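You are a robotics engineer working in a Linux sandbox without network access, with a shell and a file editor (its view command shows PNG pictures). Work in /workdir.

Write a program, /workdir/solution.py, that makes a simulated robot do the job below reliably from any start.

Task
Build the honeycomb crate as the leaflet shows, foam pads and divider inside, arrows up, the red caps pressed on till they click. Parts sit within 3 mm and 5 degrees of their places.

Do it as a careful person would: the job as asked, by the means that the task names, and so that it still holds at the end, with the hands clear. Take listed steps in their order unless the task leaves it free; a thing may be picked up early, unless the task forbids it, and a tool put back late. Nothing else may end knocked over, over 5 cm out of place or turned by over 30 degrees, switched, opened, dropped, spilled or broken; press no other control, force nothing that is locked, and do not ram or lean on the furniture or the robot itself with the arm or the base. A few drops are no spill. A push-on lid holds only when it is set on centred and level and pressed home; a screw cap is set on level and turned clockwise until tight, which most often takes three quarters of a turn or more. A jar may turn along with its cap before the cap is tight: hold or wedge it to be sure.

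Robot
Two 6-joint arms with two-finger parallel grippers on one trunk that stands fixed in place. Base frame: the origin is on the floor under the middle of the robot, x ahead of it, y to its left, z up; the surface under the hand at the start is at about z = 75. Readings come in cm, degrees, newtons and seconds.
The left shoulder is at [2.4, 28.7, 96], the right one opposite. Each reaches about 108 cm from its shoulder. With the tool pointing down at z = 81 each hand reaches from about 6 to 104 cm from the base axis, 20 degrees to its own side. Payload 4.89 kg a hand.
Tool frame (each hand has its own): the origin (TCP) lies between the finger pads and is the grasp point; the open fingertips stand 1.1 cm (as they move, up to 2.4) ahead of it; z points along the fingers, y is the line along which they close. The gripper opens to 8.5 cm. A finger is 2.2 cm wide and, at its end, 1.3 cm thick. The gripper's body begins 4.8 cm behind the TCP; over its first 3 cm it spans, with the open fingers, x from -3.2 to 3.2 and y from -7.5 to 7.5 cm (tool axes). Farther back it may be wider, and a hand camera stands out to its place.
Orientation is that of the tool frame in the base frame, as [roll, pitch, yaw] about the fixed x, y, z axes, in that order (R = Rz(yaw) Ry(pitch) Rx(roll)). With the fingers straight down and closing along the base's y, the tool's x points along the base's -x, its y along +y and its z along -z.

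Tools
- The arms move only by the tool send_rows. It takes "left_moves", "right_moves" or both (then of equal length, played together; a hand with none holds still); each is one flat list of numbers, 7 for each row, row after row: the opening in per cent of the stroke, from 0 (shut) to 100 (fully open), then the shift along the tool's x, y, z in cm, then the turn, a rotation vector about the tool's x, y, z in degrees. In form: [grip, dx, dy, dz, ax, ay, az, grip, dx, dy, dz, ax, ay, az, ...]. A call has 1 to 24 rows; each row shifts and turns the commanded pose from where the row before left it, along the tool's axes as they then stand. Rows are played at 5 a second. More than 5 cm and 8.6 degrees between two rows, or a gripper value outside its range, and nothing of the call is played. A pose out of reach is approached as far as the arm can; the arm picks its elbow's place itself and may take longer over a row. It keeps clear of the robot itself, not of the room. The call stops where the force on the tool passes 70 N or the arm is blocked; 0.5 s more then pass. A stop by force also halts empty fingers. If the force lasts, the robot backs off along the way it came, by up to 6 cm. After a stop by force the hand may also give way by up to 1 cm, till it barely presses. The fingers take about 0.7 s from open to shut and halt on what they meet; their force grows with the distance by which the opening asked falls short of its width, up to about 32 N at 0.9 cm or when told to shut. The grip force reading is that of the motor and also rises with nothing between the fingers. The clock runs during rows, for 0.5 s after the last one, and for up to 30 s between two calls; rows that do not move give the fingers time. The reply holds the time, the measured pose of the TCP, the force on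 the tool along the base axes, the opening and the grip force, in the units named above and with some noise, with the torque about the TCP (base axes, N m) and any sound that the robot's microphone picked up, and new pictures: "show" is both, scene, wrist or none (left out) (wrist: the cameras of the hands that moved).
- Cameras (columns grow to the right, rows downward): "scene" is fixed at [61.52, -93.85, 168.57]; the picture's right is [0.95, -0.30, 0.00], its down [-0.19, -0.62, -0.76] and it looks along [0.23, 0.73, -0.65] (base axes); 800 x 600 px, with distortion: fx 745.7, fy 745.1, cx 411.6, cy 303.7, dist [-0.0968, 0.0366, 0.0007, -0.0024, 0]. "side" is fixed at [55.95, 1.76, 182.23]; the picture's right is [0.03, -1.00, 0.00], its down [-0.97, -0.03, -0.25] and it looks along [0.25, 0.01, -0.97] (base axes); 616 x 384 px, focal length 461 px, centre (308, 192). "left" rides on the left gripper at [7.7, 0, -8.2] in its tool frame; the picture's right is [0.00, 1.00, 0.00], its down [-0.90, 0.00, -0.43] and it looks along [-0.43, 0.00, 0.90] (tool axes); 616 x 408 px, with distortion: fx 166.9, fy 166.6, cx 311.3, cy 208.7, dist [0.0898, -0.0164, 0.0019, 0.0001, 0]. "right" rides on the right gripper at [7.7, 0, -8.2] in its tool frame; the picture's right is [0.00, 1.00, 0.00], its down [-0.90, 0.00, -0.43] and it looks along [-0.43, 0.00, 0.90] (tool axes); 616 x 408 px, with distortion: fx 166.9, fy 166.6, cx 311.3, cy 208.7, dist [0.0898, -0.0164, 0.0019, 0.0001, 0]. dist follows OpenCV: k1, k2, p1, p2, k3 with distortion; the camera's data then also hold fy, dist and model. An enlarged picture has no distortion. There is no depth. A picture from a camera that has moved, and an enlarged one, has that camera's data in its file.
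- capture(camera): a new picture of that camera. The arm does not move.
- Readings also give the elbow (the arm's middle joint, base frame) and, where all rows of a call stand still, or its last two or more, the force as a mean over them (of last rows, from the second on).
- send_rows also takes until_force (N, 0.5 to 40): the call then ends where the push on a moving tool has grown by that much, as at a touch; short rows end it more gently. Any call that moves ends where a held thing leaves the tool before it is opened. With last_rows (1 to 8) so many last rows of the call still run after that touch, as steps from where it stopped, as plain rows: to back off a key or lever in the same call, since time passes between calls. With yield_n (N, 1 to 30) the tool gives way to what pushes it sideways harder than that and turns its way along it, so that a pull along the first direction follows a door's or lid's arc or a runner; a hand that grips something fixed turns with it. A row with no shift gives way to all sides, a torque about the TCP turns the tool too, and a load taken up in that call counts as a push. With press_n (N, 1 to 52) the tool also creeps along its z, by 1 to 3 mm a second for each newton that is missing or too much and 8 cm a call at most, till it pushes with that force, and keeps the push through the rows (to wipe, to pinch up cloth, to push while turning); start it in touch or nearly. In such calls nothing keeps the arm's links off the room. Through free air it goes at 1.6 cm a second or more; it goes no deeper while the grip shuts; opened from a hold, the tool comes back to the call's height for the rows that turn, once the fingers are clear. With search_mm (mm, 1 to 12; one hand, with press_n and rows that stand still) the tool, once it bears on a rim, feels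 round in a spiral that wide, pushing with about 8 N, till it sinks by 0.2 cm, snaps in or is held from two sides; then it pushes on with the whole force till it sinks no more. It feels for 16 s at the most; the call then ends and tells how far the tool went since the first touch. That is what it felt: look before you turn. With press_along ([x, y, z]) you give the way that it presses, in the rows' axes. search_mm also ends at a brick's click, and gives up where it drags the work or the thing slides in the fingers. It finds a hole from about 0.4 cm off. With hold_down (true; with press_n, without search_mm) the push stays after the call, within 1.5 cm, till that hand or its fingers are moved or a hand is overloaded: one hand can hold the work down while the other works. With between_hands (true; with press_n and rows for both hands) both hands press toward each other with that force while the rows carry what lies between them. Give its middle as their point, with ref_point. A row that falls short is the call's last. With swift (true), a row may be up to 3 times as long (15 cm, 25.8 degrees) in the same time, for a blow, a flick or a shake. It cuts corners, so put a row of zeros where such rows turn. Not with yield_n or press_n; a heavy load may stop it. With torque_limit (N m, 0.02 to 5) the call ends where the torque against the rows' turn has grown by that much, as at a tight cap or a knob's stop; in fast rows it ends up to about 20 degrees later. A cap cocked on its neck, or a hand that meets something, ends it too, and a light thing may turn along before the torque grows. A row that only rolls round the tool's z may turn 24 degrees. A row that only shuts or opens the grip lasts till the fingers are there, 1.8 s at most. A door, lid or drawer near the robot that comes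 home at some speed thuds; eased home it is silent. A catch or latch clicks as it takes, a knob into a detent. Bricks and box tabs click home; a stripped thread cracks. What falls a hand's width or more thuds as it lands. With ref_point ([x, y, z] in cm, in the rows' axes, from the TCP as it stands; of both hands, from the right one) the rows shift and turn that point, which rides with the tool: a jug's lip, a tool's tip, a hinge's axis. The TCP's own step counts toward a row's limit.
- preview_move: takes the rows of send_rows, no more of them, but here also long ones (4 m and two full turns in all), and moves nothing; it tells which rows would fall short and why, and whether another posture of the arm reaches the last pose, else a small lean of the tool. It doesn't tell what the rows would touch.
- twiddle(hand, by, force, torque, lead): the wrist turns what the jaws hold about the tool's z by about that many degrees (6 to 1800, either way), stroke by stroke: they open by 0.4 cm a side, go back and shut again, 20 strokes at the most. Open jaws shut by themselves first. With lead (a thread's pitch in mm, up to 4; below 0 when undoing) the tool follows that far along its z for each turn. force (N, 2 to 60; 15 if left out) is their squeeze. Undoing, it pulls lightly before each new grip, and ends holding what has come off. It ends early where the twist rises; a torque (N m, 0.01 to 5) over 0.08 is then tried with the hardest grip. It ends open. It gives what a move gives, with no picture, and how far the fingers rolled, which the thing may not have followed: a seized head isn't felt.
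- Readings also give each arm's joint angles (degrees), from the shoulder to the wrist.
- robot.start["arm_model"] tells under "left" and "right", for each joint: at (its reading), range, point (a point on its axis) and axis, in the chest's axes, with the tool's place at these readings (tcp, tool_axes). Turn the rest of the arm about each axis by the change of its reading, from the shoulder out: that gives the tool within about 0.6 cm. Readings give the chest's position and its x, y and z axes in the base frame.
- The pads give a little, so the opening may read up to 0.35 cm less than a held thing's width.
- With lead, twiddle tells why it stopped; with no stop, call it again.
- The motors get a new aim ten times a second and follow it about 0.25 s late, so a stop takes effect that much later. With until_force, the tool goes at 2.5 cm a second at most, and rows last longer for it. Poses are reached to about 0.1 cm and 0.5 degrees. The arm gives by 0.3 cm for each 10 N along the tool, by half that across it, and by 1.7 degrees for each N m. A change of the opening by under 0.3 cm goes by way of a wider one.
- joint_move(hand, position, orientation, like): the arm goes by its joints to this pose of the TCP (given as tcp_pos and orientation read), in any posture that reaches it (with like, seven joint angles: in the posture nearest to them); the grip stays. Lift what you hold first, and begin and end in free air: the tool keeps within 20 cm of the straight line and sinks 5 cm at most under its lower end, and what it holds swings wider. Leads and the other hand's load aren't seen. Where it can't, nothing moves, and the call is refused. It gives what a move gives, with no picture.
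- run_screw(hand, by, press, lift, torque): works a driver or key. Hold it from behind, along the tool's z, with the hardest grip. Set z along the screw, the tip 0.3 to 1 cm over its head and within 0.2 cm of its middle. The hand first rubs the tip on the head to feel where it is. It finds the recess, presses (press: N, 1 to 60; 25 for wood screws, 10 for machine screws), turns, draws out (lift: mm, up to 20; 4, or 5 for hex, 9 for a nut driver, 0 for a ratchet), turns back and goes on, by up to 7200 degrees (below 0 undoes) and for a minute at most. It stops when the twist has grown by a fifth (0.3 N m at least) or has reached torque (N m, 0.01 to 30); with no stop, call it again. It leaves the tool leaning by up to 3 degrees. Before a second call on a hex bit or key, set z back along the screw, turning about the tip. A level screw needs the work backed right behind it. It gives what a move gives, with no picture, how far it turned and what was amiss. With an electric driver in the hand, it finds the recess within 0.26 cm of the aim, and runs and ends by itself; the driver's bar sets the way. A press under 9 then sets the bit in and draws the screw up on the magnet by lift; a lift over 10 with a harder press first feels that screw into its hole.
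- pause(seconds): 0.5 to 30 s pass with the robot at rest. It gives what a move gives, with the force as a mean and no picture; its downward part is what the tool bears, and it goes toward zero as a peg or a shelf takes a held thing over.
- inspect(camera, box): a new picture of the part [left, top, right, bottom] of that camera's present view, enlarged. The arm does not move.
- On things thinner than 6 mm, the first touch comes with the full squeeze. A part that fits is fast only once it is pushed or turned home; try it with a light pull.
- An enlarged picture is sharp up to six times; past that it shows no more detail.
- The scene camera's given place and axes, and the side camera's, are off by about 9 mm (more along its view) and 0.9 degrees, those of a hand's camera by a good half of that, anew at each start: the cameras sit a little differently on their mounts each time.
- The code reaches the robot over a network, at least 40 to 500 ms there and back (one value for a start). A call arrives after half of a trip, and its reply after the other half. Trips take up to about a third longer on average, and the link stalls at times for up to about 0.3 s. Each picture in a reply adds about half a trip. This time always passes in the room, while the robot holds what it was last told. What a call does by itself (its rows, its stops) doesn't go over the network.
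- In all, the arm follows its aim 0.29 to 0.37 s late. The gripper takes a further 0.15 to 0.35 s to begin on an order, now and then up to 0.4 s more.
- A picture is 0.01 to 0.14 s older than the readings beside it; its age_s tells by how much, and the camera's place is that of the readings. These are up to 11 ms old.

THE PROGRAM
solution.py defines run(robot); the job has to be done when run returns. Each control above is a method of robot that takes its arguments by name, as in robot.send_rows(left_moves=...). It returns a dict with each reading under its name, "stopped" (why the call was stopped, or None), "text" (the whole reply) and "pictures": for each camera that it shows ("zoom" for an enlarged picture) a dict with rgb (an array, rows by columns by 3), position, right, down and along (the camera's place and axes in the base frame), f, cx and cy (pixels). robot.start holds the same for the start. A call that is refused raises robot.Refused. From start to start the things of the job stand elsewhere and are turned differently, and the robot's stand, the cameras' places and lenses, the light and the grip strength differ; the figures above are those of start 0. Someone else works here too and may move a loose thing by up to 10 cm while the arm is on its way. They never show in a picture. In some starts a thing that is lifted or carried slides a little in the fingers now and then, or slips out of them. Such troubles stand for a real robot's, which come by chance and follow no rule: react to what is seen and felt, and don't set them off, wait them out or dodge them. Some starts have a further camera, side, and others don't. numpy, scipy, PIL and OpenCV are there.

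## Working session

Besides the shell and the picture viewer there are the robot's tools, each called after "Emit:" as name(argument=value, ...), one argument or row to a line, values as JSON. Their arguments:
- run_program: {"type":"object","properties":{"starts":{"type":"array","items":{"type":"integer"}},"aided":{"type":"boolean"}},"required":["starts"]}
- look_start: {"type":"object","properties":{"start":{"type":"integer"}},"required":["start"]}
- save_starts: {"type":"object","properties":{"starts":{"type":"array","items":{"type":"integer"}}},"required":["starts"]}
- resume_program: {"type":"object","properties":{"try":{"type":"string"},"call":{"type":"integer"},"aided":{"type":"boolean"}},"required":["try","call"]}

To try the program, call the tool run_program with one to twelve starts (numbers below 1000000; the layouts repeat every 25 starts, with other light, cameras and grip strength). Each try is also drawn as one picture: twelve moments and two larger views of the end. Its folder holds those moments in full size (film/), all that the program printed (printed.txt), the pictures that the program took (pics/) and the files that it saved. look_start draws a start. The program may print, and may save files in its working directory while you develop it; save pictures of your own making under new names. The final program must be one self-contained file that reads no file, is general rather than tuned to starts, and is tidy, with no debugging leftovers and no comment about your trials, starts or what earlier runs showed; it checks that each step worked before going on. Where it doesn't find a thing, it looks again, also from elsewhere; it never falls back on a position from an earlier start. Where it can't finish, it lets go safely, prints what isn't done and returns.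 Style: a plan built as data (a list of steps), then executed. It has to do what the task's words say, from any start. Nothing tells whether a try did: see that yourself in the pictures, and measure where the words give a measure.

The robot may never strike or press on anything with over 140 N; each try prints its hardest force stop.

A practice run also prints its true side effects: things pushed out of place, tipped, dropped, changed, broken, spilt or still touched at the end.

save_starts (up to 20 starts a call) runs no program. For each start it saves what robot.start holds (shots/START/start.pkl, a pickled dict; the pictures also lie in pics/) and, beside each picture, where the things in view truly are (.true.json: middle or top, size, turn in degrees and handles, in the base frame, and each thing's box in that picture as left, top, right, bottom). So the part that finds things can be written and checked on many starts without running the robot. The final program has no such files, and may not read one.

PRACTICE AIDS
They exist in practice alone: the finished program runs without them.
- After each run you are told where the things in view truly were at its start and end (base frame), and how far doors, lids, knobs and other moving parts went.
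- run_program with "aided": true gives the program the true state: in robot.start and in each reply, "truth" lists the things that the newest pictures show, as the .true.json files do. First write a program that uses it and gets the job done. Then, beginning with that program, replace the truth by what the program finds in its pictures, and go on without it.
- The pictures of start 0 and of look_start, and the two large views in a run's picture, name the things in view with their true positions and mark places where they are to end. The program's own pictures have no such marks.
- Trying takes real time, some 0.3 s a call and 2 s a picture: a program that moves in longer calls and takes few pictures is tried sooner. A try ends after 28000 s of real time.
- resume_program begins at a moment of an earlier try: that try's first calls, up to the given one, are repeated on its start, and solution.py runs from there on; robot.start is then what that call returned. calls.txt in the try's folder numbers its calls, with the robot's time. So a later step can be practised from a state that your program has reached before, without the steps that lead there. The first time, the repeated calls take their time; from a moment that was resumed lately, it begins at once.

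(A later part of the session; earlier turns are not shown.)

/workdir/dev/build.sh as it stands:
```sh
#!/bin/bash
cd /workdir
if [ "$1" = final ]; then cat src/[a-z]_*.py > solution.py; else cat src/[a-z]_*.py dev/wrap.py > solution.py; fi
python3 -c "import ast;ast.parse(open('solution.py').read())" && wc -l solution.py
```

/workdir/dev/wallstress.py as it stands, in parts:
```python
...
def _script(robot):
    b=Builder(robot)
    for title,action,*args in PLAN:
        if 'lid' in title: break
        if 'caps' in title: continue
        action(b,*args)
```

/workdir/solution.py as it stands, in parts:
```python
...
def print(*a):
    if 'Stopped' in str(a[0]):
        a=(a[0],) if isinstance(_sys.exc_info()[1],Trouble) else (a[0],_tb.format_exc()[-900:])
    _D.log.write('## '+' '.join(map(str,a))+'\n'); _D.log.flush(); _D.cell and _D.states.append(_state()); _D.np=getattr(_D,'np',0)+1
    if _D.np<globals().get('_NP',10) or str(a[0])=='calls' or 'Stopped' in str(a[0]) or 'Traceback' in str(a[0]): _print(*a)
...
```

Emit:
run_program(
  starts=[389021,501223,160,2167,612324,167819],
  aided=true,
)

```text
start 389021: the program ran to its end; ended at 474 s after 223 calls; force stops 0; side effects: none; picture: runs/052_start389021/film.png
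truly, at the start (base frame, cm): corner post middle [90.5, -16.0, 82.1], turned -90.0 degrees; corner post middle [90.5, -20.0, 82.1], turned 0.0 degrees; corner post middle [89.5, -25.0, 82.1], turned 90.0 degrees; corner post middle [89.5, -31.0, 82.1], turned 180.0 degrees; short wall middle [66.4, -24.5, 80.8], turned -90.0 degrees; short wall middle [69.7, -24.5, 80.8], turned -90.0 degrees; white divider middle [73.0, -24.5, 80.0], turned -90.0 degrees; long wall middle [76.3, -24.5, 80.8], turned -90.0 degrees; long wall middle [79.6, -24.5, 80.8], turned -90.0 degrees; foam pad middle [89.7, 35.8, 76.0], turned -94.0 degrees; foam pad middle [98.2, 33.2, 76.0], turned -89.0 degrees; crate lid middle [75.1, 38.1, 77.2], turned -87.0 degrees; corner cap middle [92.7, 19.4, 75.9], turned -9.0 degrees; corner cap middle [92.4, 8.9, 75.9], turned 23.0 degrees; corner cap middle [92.7, 2.6, 75.9], turned -21.0 degrees; corner cap middle [91.3, -7.9, 75.9], turned 25.0 degrees
truly, at the end (base frame, cm): corner post middle [81.8, 14.0, 86.6], turned 180.0 degrees; corner post middle [68.5, -5.8, 86.6], turned 0.0 degrees; corner post middle [81.8, -5.9, 86.6], turned 91.0 degrees; corner post middle [68.5, 14.0, 86.6], turned -90.0 degrees; short wall middle [66.4, -24.5, 80.8], turned -90.0 degrees; short wall middle [69.7, -24.5, 80.8], turned -90.0 degrees; white divider middle [75.2, 4.2, 84.5], turned -90.0 degrees; long wall middle [76.3, -24.5, 80.8], turned -90.0 degrees; long wall middle [79.6, -24.5, 80.8], turned -90.0 degrees; foam pad middle [78.9, 4.1, 81.3], turned -91.0 degrees; foam pad middle [71.4, 4.2, 81.3], turned -91.0 degrees; crate lid middle [75.1, 38.1, 77.2], turned -87.0 degrees; corner cap middle [92.7, 19.4, 75.9], turned -9.0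 degrees; corner cap middle [92.4, 8.9, 75.9], turned 23.0 degrees; corner cap middle [92.7, 2.6, 75.9], turned -21.0 degrees; corner cap middle [91.3, -7.9, 75.9], turned 25.0 degrees
calls 223 pictures 64 cpu 53 clock 474.1 wall 309 threads 2

start 501223: the program ran to its end; ended at 461 s after 228 calls; force stops 0; side effects: none; picture: runs/052_start501223/film.png
truly, at the start (base frame, cm): corner post middle [90.5, -16.0, 82.1], turned -90.0 degrees; corner post middle [90.5, -20.0, 82.1], turned 0.0 degrees; corner post middle [89.5, -25.0, 82.1], turned 90.0 degrees; corner post middle [89.5, -31.0, 82.1], turned 180.0 degrees; short wall middle [66.4, -24.5, 80.8], turned -90.0 degrees; short wall middle [69.7, -24.5, 80.8], turned -90.0 degrees; white divider middle [73.0, -24.5, 80.0], turned -90.0 degrees; long wall middle [76.3, -24.5, 80.8], turned -90.0 degrees; long wall middle [79.6, -24.5, 80.8], turned -90.0 degrees; foam pad middle [86.8, 30.4, 76.0], turned -87.0 degrees; foam pad middle [95.9, 32.0, 76.0], turned -79.0 degrees; crate lid middle [73.2, 34.3, 77.2], turned -90.0 degrees; corner cap middle [89.8, 16.2, 75.9], turned -13.0 degrees; corner cap middle [91.3, 9.3, 75.9], turned 8.0 degrees; corner cap middle [91.6, 3.3, 75.9], turned -19.0 degrees; corner cap middle [97.0, -4.0, 75.9], turned -33.0 degrees
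truly, at the end (base frame, cm): corner post middle [81.8, -6.1, 86.6], turned 90.0 degrees; corner post middle [68.4, -6.0, 86.6], turned 1.0 degrees; corner post middle [81.7, 13.9, 86.6], turned -180.0 degrees; corner post middle [68.4, 13.8, 86.6], turned -90.0 degrees; short wall middle [66.4, -24.5, 80.8], turned -90.0 degrees; short wall middle [69.7, -24.5, 80.8], turned -90.0 degrees; white divider middle [75.1, 3.9, 84.5], turned -90.0 degrees; long wall middle [76.3, -24.5, 80.8], turned -90.0 degrees; long wall middle [79.6, -24.5, 80.8], turned -90.0 degrees; foam pad middle [78.9, 3.9, 81.3], turned -90.0 degrees; foam pad middle [71.5, 3.9, 81.3], turned -90.0 degrees; crate lid middle [73.2, 34.3, 77.2], turned -90.0 degrees; corner cap middle [89.8, 16.2, 75.9], turned -13.0 degrees; corner cap middle [91.3, 9.3, 75.9], turned 8.0 degrees; corner cap middle [91.6, 3.3, 75.9], turned -19.0 degrees; corner cap middle [97.0, -4.0, 75.9], turned -33.0 degrees
calls 228 pictures 64 cpu 52 clock 461.1 wall 307 threads 2

start 160: the program ran to its end; ended at 499 s after 237 calls; force stops 0; side effects: none; picture: runs/052_start160/film.png
truly, at the start (base frame, cm): corner post middle [90.5, -16.0, 82.1], turned -90.0 degrees; corner post middle [90.5, -20.0, 82.1], turned 0.0 degrees; corner post middle [89.5, -25.0, 82.1], turned 90.0 degrees; corner post middle [89.5, -31.0, 82.1], turned 180.0 degrees; short wall middle [66.4, -24.5, 80.8], turned -90.0 degrees; short wall middle [69.7, -24.5, 80.8], turned -90.0 degrees; white divider middle [73.0, -24.5, 80.0], turned -90.0 degrees; long wall middle [76.3, -24.5, 80.8], turned -90.0 degrees; long wall middle [79.6, -24.5, 80.8], turned -90.0 degrees; foam pad middle [88.7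, 28.0, 76.0], turned -87.0 degrees; foam pad middle [97.0, 36.5, 76.0], turned -100.0 degrees; crate lid middle [73.5, 38.2, 77.2], turned -88.0 degrees; corner cap middle [92.2, 13.0, 75.9], turned -3.0 degrees; corner cap middle [95.6, 7.7, 75.9], turned -4.0 degrees; corner cap middle [91.6, 0.3, 75.9], turned -12.0 degrees; corner cap middle [97.9, -1.9, 75.9], turned -5.0 degrees
truly, at the end (base frame, cm): corner post middle [81.8, -6.0, 86.6], turned 91.0 degrees; corner post middle [68.5, -6.0, 86.6], turned 1.0 degrees; corner post middle [81.8, 13.9, 86.6], turned -180.0 degrees; corner post middle [68.5, 14.0, 86.6], turned -89.0 degrees; short wall middle [66.4, -24.5, 80.8], turned -90.0 degrees; short wall middle [69.7, -24.5, 80.8], turned -90.0 degrees; white divider middle [75.1, 4.0, 84.5], turned -90.0 degrees; long wall middle [76.3, -24.5, 80.8], turned -90.0 degrees; long wall middle [79.6, -24.5, 80.8], turned -90.0 degrees; foam pad middle [78.9, 4.0, 81.3], turned -90.0 degrees; foam pad middle [71.4, 4.0, 81.3], turned -90.0 degrees; crate lid middle [73.5, 38.2, 77.2], turned -88.0 degrees; corner cap middle [92.2, 13.0, 75.9], turned -3.0 degrees; corner cap middle [95.6, 7.7, 75.9], turned -4.0 degrees; corner cap middle [91.6, 0.3, 75.9], turned -12.0 degrees; corner cap middle [97.9, -1.9, 75.9], turned -5.0 degrees
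calls 237 pictures 66 cpu 52 clock 498.1 wall 330 threads 2

start 2167: the program ran to its end; ended at 715 s after 284 calls; force stops 0; side effects: none; picture: runs/052_start2167/film.png
truly, at the start (base frame, cm): corner post middle [90.5, -16.0, 82.1], turned -90.0 degrees; corner post middle [90.5, -20.0, 82.1], turned 0.0 degrees; corner post middle [89.5, -25.0, 82.1], turned 90.0 degrees; corner post middle [89.5, -31.0, 82.1], turned 180.0 degrees; short wall middle [66.4, -24.5, 80.8], turned -90.0 degrees; short wall middle [69.7, -24.5, 80.8], turned -90.0 degrees; white divider middle [73.0, -24.5, 80.0], turned -90.0 degrees; long wall middle [76.3, -24.5, 80.8], turned -90.0 degrees; long wall middle [79.6, -24.5, 80.8], turned -90.0 degrees; foam pad middle [89.2, 28.9, 76.0], turned -97.0 degrees; foam pad middle [97.8, 31.8, 76.0], turned -100.0 degrees; crate lid middle [73.6, 34.3, 77.2], turned -85.0 degrees; corner cap middle [92.0, 14.1, 75.9], turned -1.0 degrees; corner cap middle [93.8, 7.5, 75.9], turned -25.0 degrees; corner cap middle [93.4, 1.6, 75.9], turned 24.0 degrees; corner cap middle [90.1, -4.8, 75.9], turned -26.0 degrees
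truly, at the end (base frame, cm): corner post middle [81.9, 13.9, 86.6], turned 180.0 degrees; corner post middle [68.6, -5.9, 86.6], turned 1.0 degrees; corner post middle [81.9, -5.9, 86.6], turned 90.0 degrees; corner post middle [68.6, 13.9, 86.6], turned -90.0 degrees; short wall middle [66.4, -24.5, 80.8], turned -90.0 degrees; short wall middle [69.7, -24.5, 80.8], turned -90.0 degrees; white divider middle [75.3, 4.1, 84.5], turned -90.0 degrees; long wall middle [76.3, -24.5, 80.8], turned -90.0 degrees; long wall middle [79.6, -24.5, 80.8], turned -90.0 degrees; foam pad middle [79.0, 4.0, 81.3], turned -90.0 degrees; foam pad middle [71.5, 4.0, 81.3], turned -90.0 degrees; crate lid middle [73.6, 34.3, 77.2], turned -85.0 degrees; corner cap middle [92.0, 14.1, 75.9], turned -1.0 degrees; corner cap middle [93.8, 7.5, 75.9], turned -25.0 degrees; corner cap middle [93.4, 1.6, 75.9], turned 24.0 degrees; corner cap middle [90.1, -4.8, 75.9], turned -26.0 degrees
the pad is not where it was; trying again
calls 284 pictures 89 cpu 116 clock 714.4 wall 474 threads 2

start 612324: the program ran to its end; ended at 558 s after 247 calls; force stops 0; side effects: none; picture: runs/052_start612324/film.png
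truly, at the start (base frame, cm): corner post middle [90.5, -16.0, 82.1], turned -90.0 degrees; corner post middle [90.5, -20.0, 82.1], turned 0.0 degrees; corner post middle [89.5, -25.0, 82.1], turned 90.0 degrees; corner post middle [89.5, -31.0, 82.1], turned 180.0 degrees; short wall middle [66.4, -24.5, 80.8], turned -90.0 degrees; short wall middle [69.7, -24.5, 80.8], turned -90.0 degrees; white divider middle [73.0, -24.5, 80.0], turned -90.0 degrees; long wall middle [76.3, -24.5, 80.8], turned -90.0 degrees; long wall middle [79.6, -24.5, 80.8], turned -90.0 degrees; foam pad middle [89.0, 31.0, 76.0], turned -90.0 degrees; foam pad middle [97.0, 36.3, 76.0], turned -80.0 degrees; crate lid middle [75.5, 36.1, 77.2], turned -92.0 degrees; corner cap middle [91.0, 17.6, 75.9], turned -4.0 degrees; corner cap middle [96.4, 0.5, 75.9], turned 0.0 degrees; corner cap middle [91.4, 12.1, 75.9], turned -23.0 degrees; corner cap middle [91.2, -0.1, 75.9], turned 22.0 degrees
truly, at the end (base frame, cm): corner post middle [81.7, 14.1, 86.6], turned -179.0 degrees; corner post middle [68.4, -5.8, 86.6], turned 1.0 degrees; corner post middle [81.7, -5.8, 86.6], turned 90.0 degrees; corner post middle [68.4, 14.0, 86.6], turned -90.0 degrees; short wall middle [66.4, -24.5, 80.8], turned -90.0 degrees; short wall middle [69.7, -24.5, 80.8], turned -90.0 degrees; white divider middle [75.1, 4.1, 84.5], turned -90.0 degrees; long wall middle [76.3, -24.5, 80.8], turned -90.0 degrees; long wall middle [79.6, -24.5, 80.8], turned -90.0 degrees; foam pad middle [78.8, 4.0, 81.3], turned -90.0 degrees; foam pad middle [71.5, 4.2, 81.3], turned -90.0 degrees; crate lid middle [75.5, 36.1, 77.2], turned -92.0 degrees; corner cap middle [91.0, 17.6, 75.9], turned -4.0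 degrees; corner cap middle [96.4, 0.5, 75.9], turned 0.0 degrees; corner cap middle [91.4, 12.1, 75.9], turned -23.0 degrees; corner cap middle [91.2, -0.1, 75.9], turned 22.0 degrees
the divider is not where it was; trying again
calls 247 pictures 75 cpu 58 clock 557.2 wall 352 threads 2

start 167819: the program ran to its end; ended at 457 s after 218 calls; force stops 0; side effects: none; picture: runs/052_start167819/film.png
truly, at the start (base frame, cm): corner post middle [90.5, -16.0, 82.1], turned -90.0 degrees; corner post middle [90.5, -20.0, 82.1], turned 0.0 degrees; corner post middle [89.5, -25.0, 82.1], turned 90.0 degrees; corner post middle [89.5, -31.0, 82.1], turned 180.0 degrees; short wall middle [66.4, -24.5, 80.8], turned -90.0 degrees; short wall middle [69.7, -24.5, 80.8], turned -90.0 degrees; white divider middle [73.0, -24.5, 80.0], turned -90.0 degrees; long wall middle [76.3, -24.5, 80.8], turned -90.0 degrees; long wall middle [79.6, -24.5, 80.8], turned -90.0 degrees; foam pad middle [89.5, 31.0, 76.0], turned -82.0 degrees; foam pad middle [97.7, 31.9, 76.0], turned -89.0 degrees; crate lid middle [74.3, 35.2, 77.2], turned -92.0 degrees; corner cap middle [92.8, 16.8, 75.9], turned -39.0 degrees; corner cap middle [95.5, 11.1, 75.9], turned -13.0 degrees; corner cap middle [93.3, 5.6, 75.9], turned -3.0 degrees; corner cap middle [98.7, 5.0, 75.9], turned -6.0 degrees
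truly, at the end (base frame, cm): corner post middle [82.0, -5.9, 86.6], turned 90.0 degrees; corner post middle [68.6, -5.9, 86.6], turned 0.0 degrees; corner post middle [81.9, 13.9, 86.6], turned -179.0 degrees; corner post middle [68.6, 13.9, 86.6], turned -90.0 degrees; short wall middle [66.4, -24.5, 80.8], turned -90.0 degrees; short wall middle [69.7, -24.5, 80.8], turned -90.0 degrees; white divider middle [75.3, 4.0, 84.5], turned -90.0 degrees; long wall middle [76.3, -24.5, 80.8], turned -90.0 degrees; long wall middle [79.6, -24.5, 80.8], turned -90.0 degrees; foam pad middle [79.0, 4.0, 81.3], turned -90.0 degrees; foam pad middle [71.5, 4.0, 81.3], turned -90.0 degrees; crate lid middle [73.5, 42.9, 77.2], turned -91.0 degrees; corner cap middle [92.8, 16.8, 75.9], turned -39.0 degrees; corner cap middle [95.5, 11.1, 75.9], turned -13.0 degrees; corner cap middle [93.3, 5.6, 75.9], turned -3.0 degrees; corner cap middle [98.7, 5.0, 75.9], turned -6.0 degrees
calls 218 pictures 64 cpu 52 clock 457.1 wall 316 threads 2
```

```bash
cd /workdir; sed -i "s/if 'lid' in title: break/if title=='put on the lid': break/" dev/wallstress.py; dev/build.sh; cat dev/wallstress.py >> solution.py; python3 -c "import solution; print([s[0] for s in solution.PLAN][10:19])"
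```

```text
2717 solution.py
['look over the crate', 'slide in a long wall', 'slide in a long wall', 'look over the crate', 'slide in a short wall', 'slide in a short wall', 'look over the crate', 'put on the lid', 'press on a cap']
```

Emit:
run_program(
  starts=[389021,501223,160,2167,612324,167819],
  aided=true,
)

```text
start 389021: the program ran to its end; ended at 1106 s after 636 calls; force stops 0; side effects: none; picture: runs/053_start389021/film.png
truly, at the start (base frame, cm): corner post middle [90.5, -16.0, 82.1], turned -90.0 degrees; corner post middle [90.5, -20.0, 82.1], turned 0.0 degrees; corner post middle [89.5, -25.0, 82.1], turned 90.0 degrees; corner post middle [89.5, -31.0, 82.1], turned 180.0 degrees; short wall middle [66.4, -24.5, 80.8], turned -90.0 degrees; short wall middle [69.7, -24.5, 80.8], turned -90.0 degrees; white divider middle [73.0, -24.5, 80.0], turned -90.0 degrees; long wall middle [76.3, -24.5, 80.8], turned -90.0 degrees; long wall middle [79.6, -24.5, 80.8], turned -90.0 degrees; foam pad middle [89.7, 35.8, 76.0], turned -94.0 degrees; foam pad middle [98.2, 33.2, 76.0], turned -89.0 degrees; crate lid middle [75.1, 38.1, 77.2], turned -87.0 degrees; corner cap middle [92.7, 19.4, 75.9], turned -9.0 degrees; corner cap middle [92.4, 8.9, 75.9], turned 23.0 degrees; corner cap middle [92.7, 2.6, 75.9], turned -21.0 degrees; corner cap middle [91.3, -7.9, 75.9], turned 25.0 degrees
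truly, at the end (base frame, cm): corner post middle [81.7, 14.1, 86.6], turned -180.0 degrees; corner post middle [68.4, -5.8, 86.6], turned 0.0 degrees; corner post middle [81.8, -5.8, 86.6], turned 87.0 degrees; corner post middle [68.5, 14.1, 86.6], turned -90.0 degrees; short wall middle [75.0, -6.3, 85.3], turned -180.0 degrees; short wall middle [75.1, 14.6, 85.3], turned -180.0 degrees; white divider middle [75.1, 4.2, 84.5], turned -90.0 degrees; long wall middle [67.9, 4.2, 85.3], turned -90.0 degrees; long wall middle [82.3, 4.2, 85.3], turned -90.0 degrees; foam pad middle [78.8, 4.1, 81.3], turned -90.0 degrees; foam pad middle [71.4, 4.2, 81.3], turned -89.0 degrees; crate lid middle [75.1, 38.1, 77.2], turned -87.0 degrees; corner cap middle [92.7, 19.4, 75.9], turned -9.0 degrees; corner cap middle [92.4, 8.9, 75.9], turned 23.0 degrees; corner cap middle [92.7, 2.6, 75.9], turned -21.0 degrees; corner cap middle [91.3, -7.9, 75.9], turned 25.0 degrees
calls 636 pictures 130 cpu 91 clock 1105.9 wall 843 threads 2

start 501223: the program ran to its end; ended at 1149 s after 704 calls; force stops 0; side effects: none; picture: runs/053_start501223/film.png
truly, at the start (base frame, cm): corner post middle [90.5, -16.0, 82.1], turned -90.0 degrees; corner post middle [90.5, -20.0, 82.1], turned 0.0 degrees; corner post middle [89.5, -25.0, 82.1], turned 90.0 degrees; corner post middle [89.5, -31.0, 82.1], turned 180.0 degrees; short wall middle [66.4, -24.5, 80.8], turned -90.0 degrees; short wall middle [69.7, -24.5, 80.8], turned -90.0 degrees; white divider middle [73.0, -24.5, 80.0], turned -90.0 degrees; long wall middle [76.3, -24.5, 80.8], turned -90.0 degrees; long wall middle [79.6, -24.5, 80.8], turned -90.0 degrees; foam pad middle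 [86.8, 30.4, 76.0], turned -87.0 degrees; foam pad middle [95.9, 32.0, 76.0], turned -79.0 degrees; crate lid middle [73.2, 34.3, 77.2], turned -90.0 degrees; corner cap middle [89.8, 16.2, 75.9], turned -13.0 degrees; corner cap middle [91.3, 9.3, 75.9], turned 8.0 degrees; corner cap middle [91.6, 3.3, 75.9], turned -19.0 degrees; corner cap middle [97.0, -4.0, 75.9], turned -33.0 degrees
truly, at the end (base frame, cm): corner post middle [81.8, 14.0, 86.6], turned 180.0 degrees; corner post middle [68.5, -5.9, 86.6], turned 0.0 degrees; corner post middle [81.7, -5.9, 86.6], turned 90.0 degrees; corner post middle [68.5, 14.0, 86.6], turned -90.0 degrees; short wall middle [75.1, -6.4, 85.3], turned 180.0 degrees; short wall middle [75.1, 14.6, 85.3], turned 0.0 degrees; white divider middle [75.1, 4.1, 84.5], turned -90.0 degrees; long wall middle [68.0, 4.1, 85.3], turned -90.0 degrees; long wall middle [82.3, 4.1, 85.3], turned -90.0 degrees; foam pad middle [78.8, 4.1, 81.3], turned -90.0 degrees; foam pad middle [71.4, 4.1, 81.3], turned -90.0 degrees; crate lid middle [72.1, 42.1, 77.2], turned -91.0 degrees; corner cap middle [89.8, 16.2, 75.9], turned -13.0 degrees; corner cap middle [91.3, 9.3, 75.9], turned 8.0 degrees; corner cap middle [91.6, 3.3, 75.9], turned -19.0 degrees; corner cap middle [97.0, -4.0, 75.9], turned -33.0 degrees
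  #457 right [71.92, 14.57, 99.87] [ 3.4 -2.4 22.3]  []
calls 704 pictures 134 cpu 93 clock 1148.7 wall 876 threads 2

start 160: the program ran to its end; ended at 1399 s after 743 calls; force stops 0; side effects: none; picture: runs/053_start160/film.png
truly, at the start (base frame, cm): corner post middle [90.5, -16.0, 82.1], turned -90.0 degrees; corner post middle [90.5, -20.0, 82.1], turned 0.0 degrees; corner post middle [89.5, -25.0, 82.1], turned 90.0 degrees; corner post middle [89.5, -31.0, 82.1], turned 180.0 degrees; short wall middle [66.4, -24.5, 80.8], turned -90.0 degrees; short wall middle [69.7, -24.5, 80.8], turned -90.0 degrees; white divider middle [73.0, -24.5, 80.0], turned -90.0 degrees; long wall middle [76.3, -24.5, 80.8], turned -90.0 degrees; long wall middle [79.6, -24.5, 80.8], turned -90.0 degrees; foam pad middle [88.7, 28.0, 76.0], turned -87.0 degrees; foam pad middle [97.0, 36.5, 76.0], turned -100.0 degrees; crate lid middle [73.5, 38.2, 77.2], turned -88.0 degrees; corner cap middle [92.2, 13.0, 75.9], turned -3.0 degrees; corner cap middle [95.6, 7.7, 75.9], turned -4.0 degrees; corner cap middle [91.6, 0.3, 75.9], turned -12.0 degrees; corner cap middle [97.9, -1.9, 75.9], turned -5.0 degrees
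truly, at the end (base frame, cm): corner post middle [81.7, 14.1, 86.6], turned -180.0 degrees; corner post middle [68.4, -5.8, 86.6], turned 4.0 degrees; corner post middle [81.8, -5.8, 86.6], turned 86.0 degrees; corner post middle [68.5, 14.1, 86.6], turned -90.0 degrees; short wall middle [75.1, -6.3, 85.3], turned -180.0 degrees; short wall middle [75.1, 14.6, 85.3], turned 180.0 degrees; white divider middle [75.1, 4.1, 84.5], turned -90.0 degrees; long wall middle [67.9, 4.2, 85.3], turned -91.0 degrees; long wall middle [82.3, 4.2, 85.3], turned -90.0 degrees; foam pad middle [78.8, 4.0, 81.3], turned -90.0 degrees; foam pad middle [71.5, 4.1, 81.3], turned -90.0 degrees; crate lid middle [69.6, 32.6, 77.2], turned -88.0 degrees; corner cap middle [92.2, 13.0, 75.9], turned -3.0 degrees; corner cap middle [95.6, 7.7, 75.9], turned -4.0 degrees; corner cap middle [91.6, 0.3, 75.9], turned -12.0 degrees; corner cap middle [97.9, -1.9, 75.9], turned -5.0 degrees
there is no free way for the right hand; trying again
the short wall is not where it was; trying again
calls 743 pictures 166 cpu 111 clock 1398.5 wall 974 threads 2

start 2167: the program ran to its end; ended at 1230 s after 641 calls; force stops 0; side effects: none; picture: runs/053_start2167/film.png
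truly, at the start (base frame, cm): corner post middle [90.5, -16.0, 82.1], turned -90.0 degrees; corner post middle [90.5, -20.0, 82.1], turned 0.0 degrees; corner post middle [89.5, -25.0, 82.1], turned 90.0 degrees; corner post middle [89.5, -31.0, 82.1], turned 180.0 degrees; short wall middle [66.4, -24.5, 80.8], turned -90.0 degrees; short wall middle [69.7, -24.5, 80.8], turned -90.0 degrees; white divider middle [73.0, -24.5, 80.0], turned -90.0 degrees; long wall middle [76.3, -24.5, 80.8], turned -90.0 degrees; long wall middle [79.6, -24.5, 80.8], turned -90.0 degrees; foam pad middle [89.2, 28.9, 76.0], turned -97.0 degrees; foam pad middle [97.8, 31.8, 76.0], turned -100.0 degrees; crate lid middle [73.6, 34.3, 77.2], turned -85.0 degrees; corner cap middle [92.0, 14.1, 75.9], turned -1.0 degrees; corner cap middle [93.8, 7.5, 75.9], turned -25.0 degrees; corner cap middle [93.4, 1.6, 75.9], turned 24.0 degrees; corner cap middle [90.1, -4.8, 75.9], turned -26.0 degrees
truly, at the end (base frame, cm): corner post middle [81.7, 14.1, 86.6], turned 179.0 degrees; corner post middle [68.4, -5.8, 86.6], turned 0.0 degrees; corner post middle [81.7, -5.8, 86.6], turned 90.0 degrees; corner post middle [68.5, 14.1, 86.6], turned -90.0 degrees; short wall middle [75.1, -6.3, 85.3], turned 180.0 degrees; short wall middle [75.1, 14.7, 85.3], turned 180.0 degrees; white divider middle [75.1, 4.2, 84.5], turned -90.0 degrees; long wall middle [67.9, 4.2, 85.3], turned -90.0 degrees; long wall middle [82.3, 4.2, 85.3], turned -90.0 degrees; foam pad middle [78.8, 4.1, 81.3], turned -89.0 degrees; foam pad middle [71.4, 4.2, 81.3], turned -90.0 degrees; crate lid middle [73.6, 34.3, 77.2], turned -85.0 degrees; corner cap middle [92.0, 14.1, 75.9], turned -1.0 degrees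; corner cap middle [93.8, 7.5, 75.9], turned -25.0 degrees; corner cap middle [93.4, 1.6, 75.9], turned 24.0 degrees; corner cap middle [90.1, -4.8, 75.9], turned -26.0 degrees
calls 641 pictures 134 cpu 91 clock 1229.6 wall 886 threads 2

start 612324: the program ran to its end; ended at 1104 s after 617 calls; force stops 0; side effects: none; picture: runs/053_start612324/film.png
truly, at the start (base frame, cm): corner post middle [90.5, -16.0, 82.1], turned -90.0 degrees; corner post middle [90.5, -20.0, 82.1], turned 0.0 degrees; corner post middle [89.5, -25.0, 82.1], turned 90.0 degrees; corner post middle [89.5, -31.0, 82.1], turned 180.0 degrees; short wall middle [66.4, -24.5, 80.8], turned -90.0 degrees; short wall middle [69.7, -24.5, 80.8], turned -90.0 degrees; white divider middle [73.0, -24.5, 80.0], turned -90.0 degrees; long wall middle [76.3, -24.5, 80.8], turned -90.0 degrees; long wall middle [79.6, -24.5, 80.8], turned -90.0 degrees; foam pad middle [89.0, 31.0, 76.0], turned -90.0 degrees; foam pad middle [97.0, 36.3, 76.0], turned -80.0 degrees; crate lid middle [75.5, 36.1, 77.2], turned -92.0 degrees; corner cap middle [91.0, 17.6, 75.9], turned -4.0 degrees; corner cap middle [96.4, 0.5, 75.9], turned 0.0 degrees; corner cap middle [91.4, 12.1, 75.9], turned -23.0 degrees; corner cap middle [91.2, -0.1, 75.9], turned 22.0 degrees
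truly, at the end (base frame, cm): corner post middle [81.7, 14.0, 86.6], turned -180.0 degrees; corner post middle [68.4, -6.0, 86.6], turned 0.0 degrees; corner post middle [81.8, -5.9, 86.6], turned 89.0 degrees; corner post middle [68.5, 14.0, 86.6], turned -90.0 degrees; short wall middle [75.1, -6.5, 85.3], turned -180.0 degrees; short wall middle [75.1, 14.6, 85.3], turned 0.0 degrees; white divider middle [75.1, 4.0, 84.5], turned -90.0 degrees; long wall middle [67.9, 4.1, 85.3], turned -90.0 degrees; long wall middle [82.3, 4.1, 85.3], turned -90.0 degrees; foam pad middle [78.8, 4.1, 81.3], turned -90.0 degrees; foam pad middle [71.5, 4.0, 81.3], turned -90.0 degrees; crate lid middle [75.5, 36.1, 77.2], turned -92.0 degrees; corner cap middle [91.0, 17.6, 75.9], turned -4.0 degrees; corner cap middle [96.4, 0.5, 75.9], turned 0.0 degrees; corner cap middle [91.4, 12.1, 75.9], turned -23.0 degrees; corner cap middle [91.2, -0.1, 75.9], turned 22.0 degrees
calls 617 pictures 126 cpu 89 clock 1103.9 wall 824 threads 2

start 167819: the program ran to its end; ended at 1056 s after 597 calls; force stops 0; side effects: none; picture: runs/053_start167819/film.png
truly, at the start (base frame, cm): corner post middle [90.5, -16.0, 82.1], turned -90.0 degrees; corner post middle [90.5, -20.0, 82.1], turned 0.0 degrees; corner post middle [89.5, -25.0, 82.1], turned 90.0 degrees; corner post middle [89.5, -31.0, 82.1], turned 180.0 degrees; short wall middle [66.4, -24.5, 80.8], turned -90.0 degrees; short wall middle [69.7, -24.5, 80.8], turned -90.0 degrees; white divider middle [73.0, -24.5, 80.0], turned -90.0 degrees; long wall middle [76.3, -24.5, 80.8], turned -90.0 degrees; long wall middle [79.6, -24.5, 80.8], turned -90.0 degrees; foam pad middle [89.5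, 31.0, 76.0], turned -82.0 degrees; foam pad middle [97.7, 31.9, 76.0], turned -89.0 degrees; crate lid middle [74.3, 35.2, 77.2], turned -92.0 degrees; corner cap middle [92.8, 16.8, 75.9], turned -39.0 degrees; corner cap middle [95.5, 11.1, 75.9], turned -13.0 degrees; corner cap middle [93.3, 5.6, 75.9], turned -3.0 degrees; corner cap middle [98.7, 5.0, 75.9], turned -6.0 degrees
truly, at the end (base frame, cm): corner post middle [81.7, 14.1, 86.6], turned -180.0 degrees; corner post middle [68.4, -5.8, 86.6], turned 0.0 degrees; corner post middle [81.8, -5.8, 86.6], turned 87.0 degrees; corner post middle [68.5, 14.1, 86.6], turned -90.0 degrees; short wall middle [75.0, -6.3, 85.3], turned -180.0 degrees; short wall middle [75.1, 14.6, 85.3], turned 0.0 degrees; white divider middle [75.1, 4.2, 84.5], turned -90.0 degrees; long wall middle [67.9, 4.2, 85.3], turned -90.0 degrees; long wall middle [82.3, 4.2, 85.3], turned -90.0 degrees; foam pad middle [78.9, 4.2, 81.3], turned -90.0 degrees; foam pad middle [71.5, 4.1, 81.3], turned -90.0 degrees; crate lid middle [74.3, 35.2, 77.2], turned -92.0 degrees; corner cap middle [92.8, 16.8, 75.9], turned -39.0 degrees; corner cap middle [95.5, 11.1, 75.9], turned -13.0 degrees; corner cap middle [93.3, 5.6, 75.9], turned -3.0 degrees; corner cap middle [98.7, 5.0, 75.9], turned -6.0 degrees
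calls 597 pictures 126 cpu 87 clock 1055.3 wall 794 threads 2
```

```bash
cd /workdir && ls runs | tail -12 && grep @@ runs/053_*/log.txt | head -130
```

```text
052_start160
052_start167819
052_start2167
052_start389021
052_start501223
052_start612324
053_start160
053_start167819
053_start2167
053_start389021
053_start501223
053_start612324
runs/053_start160/log.txt:@@ 14 323 337 err +0.01 -0.06 +0.6 ok True caught False
runs/053_start160/log.txt:@@ 14 342 362 err +0.03 -0.04 -0.4 ok True caught False
runs/053_start160/log.txt:@@ 14 367 381 err +0.00 -0.15 -0.5 ok False caught False
runs/053_start160/log.txt:@@ 14 386 396 err -0.05 +0.09 -0.0 ok True caught False
runs/053_start160/log.txt:@@ 14 401 411 err -0.19 +0.18 +0.0 ok True caught False
runs/053_start160/log.txt:@@ 14 416 431 err +0.06 -0.05 +0.5 ok False caught False
runs/053_start160/log.txt:@@ 15 558 578 err +0.13 +0.04 +0.9 ok True caught False
runs/053_start160/log.txt:@@ 15 583 592 err -0.13 -0.05 +0.0 ok True caught False
runs/053_start160/log.txt:@@ 15 597 605 err +0.14 +0.02 +0.2 ok True caught False
runs/053_start160/log.txt:@@ 15 610 626 err +0.18 +0.03 -0.1 ok True caught False
runs/053_start160/log.txt:@@ 15 631 639 err +0.05 +0.12 +0.2 ok True caught False
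runs/053_start160/log.txt:@@ 15 644 653 err -0.02 +0.01 +0.4 ok True caught False
runs/053_start160/log.txt:@@ 15 658 670 err +0.08 -0.14 +0.5 ok True caught False
runs/053_start160/log.txt:@@ 15 675 686 err -0.02 +0.07 +0.2 ok True caught False
runs/053_start160/log.txt:@@ 15 691 712 err -0.02 +0.19 +0.4 ok True caught False
runs/053_start167819/log.txt:@@ 14 293 301 err +0.04 +0.01 -0.2 ok True caught False
runs/053_start167819/log.txt:@@ 14 306 313 err -0.07 +0.00 +0.1 ok True caught False
runs/053_start167819/log.txt:@@ 14 318 325 err +0.08 +0.16 +0.7 ok True caught False
runs/053_start167819/log.txt:@@ 14 330 338 err -0.01 -0.04 -0.1 ok True caught False
runs/053_start167819/log.txt:@@ 14 343 352 err +0.05 -0.02 -0.0 ok True caught False
runs/053_start167819/log.txt:@@ 14 357 371 err +0.22 -0.04 +0.3 ok True caught False
runs/053_start167819/log.txt:@@ 14 376 385 err -0.12 -0.12 +0.2 ok True caught False
runs/053_start167819/log.txt:@@ 14 390 397 err -0.14 +0.01 +0.5 ok True caught False
runs/053_start167819/log.txt:@@ 14 402 410 err +0.08 -0.00 -0.1 ok True caught False
runs/053_start167819/log.txt:@@ 15 443 450 err -0.04 -0.09 +0.4 ok True caught False
runs/053_start167819/log.txt:@@ 15 455 462 err +0.14 +0.07 -0.5 ok True caught False
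runs/053_start167819/log.txt:@@ 15 467 475 err +0.27 +0.07 +0.3 ok True caught False
runs/053_start167819/log.txt:@@ 15 480 490 err +0.09 +0.03 +0.2 ok True caught False
runs/053_start167819/log.txt:@@ 15 495 507 err +0.07 -0.12 +0.0 ok True caught False
runs/053_start167819/log.txt:@@ 15 512 520 err -0.07 -0.05 +0.2 ok True caught False
runs/053_start167819/log.txt:@@ 15 525 534 err -0.09 -0.16 +0.3 ok True caught False
runs/053_start167819/log.txt:@@ 15 539 550 err +0.09 -0.04 +0.4 ok True caught False
runs/053_start167819/log.txt:@@ 15 555 565 err -0.08 +0.11 +0.1 ok True caught False
runs/053_start2167/log.txt:@@ 14 304 313 err -0.03 +0.02 +0.4 ok True caught False
runs/053_start2167/log.txt:@@ 14 318 331 err +0.05 -0.16 -0.3 ok True caught False
runs/053_start2167/log.txt:@@ 14 336 345 err +0.15 +0.11 +0.3 ok True caught False
runs/053_start2167/log.txt:@@ 14 350 366 err -0.03 +0.15 +0.5 ok True caught False
runs/053_start2167/log.txt:@@ 14 371 381 err -0.12 +0.02 +0.4 ok True caught False
runs/053_start2167/log.txt:@@ 14 386 402 err +0.00 -0.10 +0.2 ok True caught False
runs/053_start2167/log.txt:@@ 14 407 416 err -0.07 -0.15 +0.1 ok True caught False
runs/053_start2167/log.txt:@@ 14 421 433 err -0.09 -0.09 -0.4 ok True caught False
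runs/053_start2167/log.txt:@@ 14 438 452 err -0.01 -0.20 -0.8 ok True caught False
runs/053_start2167/log.txt:@@ 15 486 496 err +0.04 -0.15 +0.5 ok True caught False
runs/053_start2167/log.txt:@@ 15 501 510 err -0.14 -0.07 -0.9 ok True caught False
runs/053_start2167/log.txt:@@ 15 515 525 err +0.09 -0.01 -0.0 ok True caught False
runs/053_start2167/log.txt:@@ 15 530 539 err +0.07 -0.14 +0.3 ok True caught False
runs/053_start2167/log.txt:@@ 15 544 551 err -0.09 -0.09 -0.1 ok True caught False
runs/053_start2167/log.txt:@@ 15 556 567 err -0.03 +0.02 -0.0 ok True caught False
runs/053_start2167/log.txt:@@ 15 572 581 err +0.01 -0.01 +0.0 ok True caught False
runs/053_start2167/log.txt:@@ 15 586 599 err +0.12 -0.13 +0.3 ok True caught False
runs/053_start2167/log.txt:@@ 15 604 612 err -0.04 +0.14 -0.6 ok True caught False
runs/053_start389021/log.txt:@@ 14 309 321 err +0.01 -0.01 -0.2 ok True caught False
runs/053_start389021/log.txt:@@ 14 326 335 err -0.11 +0.00 +0.1 ok True caught False
runs/053_start389021/log.txt:@@ 14 340 349 err -0.02 -0.09 -0.2 ok True caught False
runs/053_start389021/log.txt:@@ 14 354 367 err +0.18 -0.13 -0.3 ok True caught False
runs/053_start389021/log.txt:@@ 14 372 381 err +0.12 -0.06 -0.1 ok True caught False
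runs/053_start389021/log.txt:@@ 14 386 393 err -0.05 +0.01 -0.0 ok True caught False
runs/053_start389021/log.txt:@@ 14 396 405 err -0.04 +0.01 -0.3 ok True caught False
runs/053_start389021/log.txt:@@ 14 410 420 err -0.10 +0.12 -0.0 ok True caught False
runs/053_start389021/log.txt:@@ 14 425 434 err -0.03 -0.05 +0.2 ok True caught False
runs/053_start389021/log.txt:@@ 15 468 477 err -0.05 -0.10 -0.3 ok True caught False
runs/053_start389021/log.txt:@@ 15 482 491 err +0.03 +0.10 +0.6 ok True caught False
runs/053_start389021/log.txt:@@ 15 496 508 err -0.09 -0.11 +0.5 ok True caught False
runs/053_start389021/log.txt:@@ 15 513 523 err +0.11 +0.07 -0.0 ok True caught False
runs/053_start389021/log.txt:@@ 15 528 540 err -0.12 +0.03 +0.1 ok True caught False
runs/053_start389021/log.txt:@@ 15 545 555 err -0.11 +0.02 -0.0 ok True caught False
runs/053_start389021/log.txt:@@ 15 560 571 err +0.05 +0.09 -0.7 ok True caught False
runs/053_start389021/log.txt:@@ 15 576 593 err -0.06 -0.06 +0.2 ok True caught False
runs/053_start389021/log.txt:@@ 15 598 607 err +0.02 +0.07 -0.5 ok True caught False
runs/053_start501223/log.txt:@@ 14 310 321 err +0.13 -0.04 -0.6 ok True caught False
runs/053_start501223/log.txt:@@ 14 326 347 err +0.07 -0.04 +0.2 ok False caught False
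runs/053_start501223/log.txt:@@ 14 352 362 err +0.08 +0.23 +0.9 ok True caught False
runs/053_start501223/log.txt:@@ 14 367 375 err -0.11 +0.23 +0.5 ok True caught False
runs/053_start501223/log.txt:@@ 14 380 391 err -0.06 +0.10 +0.5 ok True caught False
runs/053_start501223/log.txt:@@ 14 396 410 err +0.10 +0.06 -0.4 ok True caught False
runs/053_start501223/log.txt:@@ 14 415 435 err -0.01 +0.11 -0.6 ok True caught False
runs/053_start501223/log.txt:@@ 14 440 457 err +0.10 +0.22 +0.0 ok False caught True
runs/053_start501223/log.txt:@@ 14 463 482 err -0.11 -0.12 -0.2 ok True caught False
runs/053_start501223/log.txt:@@ 15 525 534 err -0.00 -0.00 -0.8 ok True caught False
runs/053_start501223/log.txt:@@ 15 539 549 err +0.02 +0.05 +0.7 ok True caught False
runs/053_start501223/log.txt:@@ 15 554 565 err -0.11 +0.13 +0.8 ok True caught False
runs/053_start501223/log.txt:@@ 15 570 582 err -0.02 +0.01 +0.4 ok True caught False
runs/053_start501223/log.txt:@@ 15 587 600 err +0.04 -0.07 +0.2 ok True caught False
runs/053_start501223/log.txt:@@ 15 605 622 err -0.16 -0.14 -0.1 ok True caught False
runs/053_start501223/log.txt:@@ 15 627 640 err -0.15 +0.02 -0.6 ok True caught False
runs/053_start501223/log.txt:@@ 15 645 656 err -0.01 +0.07 +0.6 ok True caught False
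runs/053_start501223/log.txt:@@ 15 661 674 err +0.04 -0.22 +0.0 ok True caught False
runs/053_start612324/log.txt:@@ 14 309 316 err +0.04 -0.01 +0.2 ok True caught False
runs/053_start612324/log.txt:@@ 14 321 329 err +0.17 +0.08 -0.3 ok True caught False
runs/053_start612324/log.txt:@@ 14 334 342 err +0.00 -0.06 -0.1 ok True caught False
runs/053_start612324/log.txt:@@ 14 347 357 err +0.14 +0.02 +0.0 ok True caught False
runs/053_start612324/log.txt:@@ 14 362 370 err +0.04 -0.06 +0.1 ok True caught False
runs/053_start612324/log.txt:@@ 14 375 385 err -0.01 +0.00 +0.3 ok True caught False
runs/053_start612324/log.txt:@@ 14 390 397 err -0.03 -0.05 +0.5 ok True caught False
runs/053_start612324/log.txt:@@ 14 402 412 err -0.03 -0.01 +0.1 ok True caught False
runs/053_start612324/log.txt:@@ 14 417 427 err -0.02 -0.12 -0.2 ok True caught False
runs/053_start612324/log.txt:@@ 15 461 470 err -0.17 -0.23 +0.2 ok True caught False
runs/053_start612324/log.txt:@@ 15 475 485 err +0.12 -0.06 -0.2 ok True caught False
runs/053_start612324/log.txt:@@ 15 490 500 err -0.03 -0.13 -0.1 ok True caught False
runs/053_start612324/log.txt:@@ 15 505 517 err +0.02 -0.11 +0.7 ok True caught False
runs/053_start612324/log.txt:@@ 15 522 532 err +0.18 -0.04 +0.3 ok True caught False
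runs/053_start612324/log.txt:@@ 15 537 545 err +0.09 -0.03 -0.0 ok True caught False
runs/053_start612324/log.txt:@@ 15 550 560 err -0.13 +0.05 +0.3 ok True caught False
runs/053_start612324/log.txt:@@ 15 565 575 err -0.07 +0.09 +0.2 ok True caught False
runs/053_start612324/log.txt:@@ 15 580 590 err -0.02 +0.13 +0.4 ok True caught False
```

```bash
cd /workdir && wc -l src/*.py dev/final_047.py solution.py && cat dev/wallstress.py
```

```text
   182 src/a_geometry.py
   242 src/b_parts.py
   405 src/c_vision.py
   205 src/d_hands.py
   124 src/e_grips.py
   518 src/f_cell.py
   207 src/g_choice.py
   334 src/h_handler.py
   352 src/i_builder.py
    47 src/j_plan.py
  2616 dev/final_047.py
  2747 solution.py
  7979 total

# ---- practice harness: feels each short wall into its channels many times, with aiming errors
_WALL=2400; _NP=6; _R={}
_lower0=Handler.lower
def _lower(self,hand,goal,entry,floor):
    r=_R.setdefault('r',np.random.default_rng(int(abs(self.link.robot.start['left_tcp_pos'][0]*1000+self.link.robot.start['right_tcp_pos'][1]*77777))))
    s=hand.load.thing.shape
    if s in _SHAPES and entry==WALL_HEIGHT and _R.get(_D.step) is None:
        _R[_D.step]=1
        for k in range(_REPS):
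            e=r.normal(0,1,3)*(0.10,0.10,0.4)
            n0=_D.n
            ok=_lower0(self,hand,goal@shift(e[0],e[1])@turn(z=e[2]),entry,7.0); n1=_D.n
            caught=hand.feel(self.passage(hand).freed(hand.pose),force=20)
            _D.log.write(f'@@ {_D.step} {n0} {n1} err {e[0]:+.2f} {e[1]:+.2f} {e[2]:+.1f} ok {ok} caught {caught}\n')
            if caught: self.lift(hand)
            hold=hand.load.hold
            self.travel(hand,shift(z=entry+APPROACH)@goal@inv(hold))
            views=self.views_of(hand,s,hand.pose@hold)
            change=self.follow_base(views); goal[:]=change@goal
            self.measure_hold(hand,views)
    return _lower0(self,hand,goal,entry,floor)
Handler.lower=_lower
_SHAPES=(SHORT_WALL,); _REPS=9
def _script(robot):
    b=Builder(robot)
    for title,action,*args in PLAN:
        if title=='put on the lid': break
        if 'caps' in title: continue
        action(b,*args)
```

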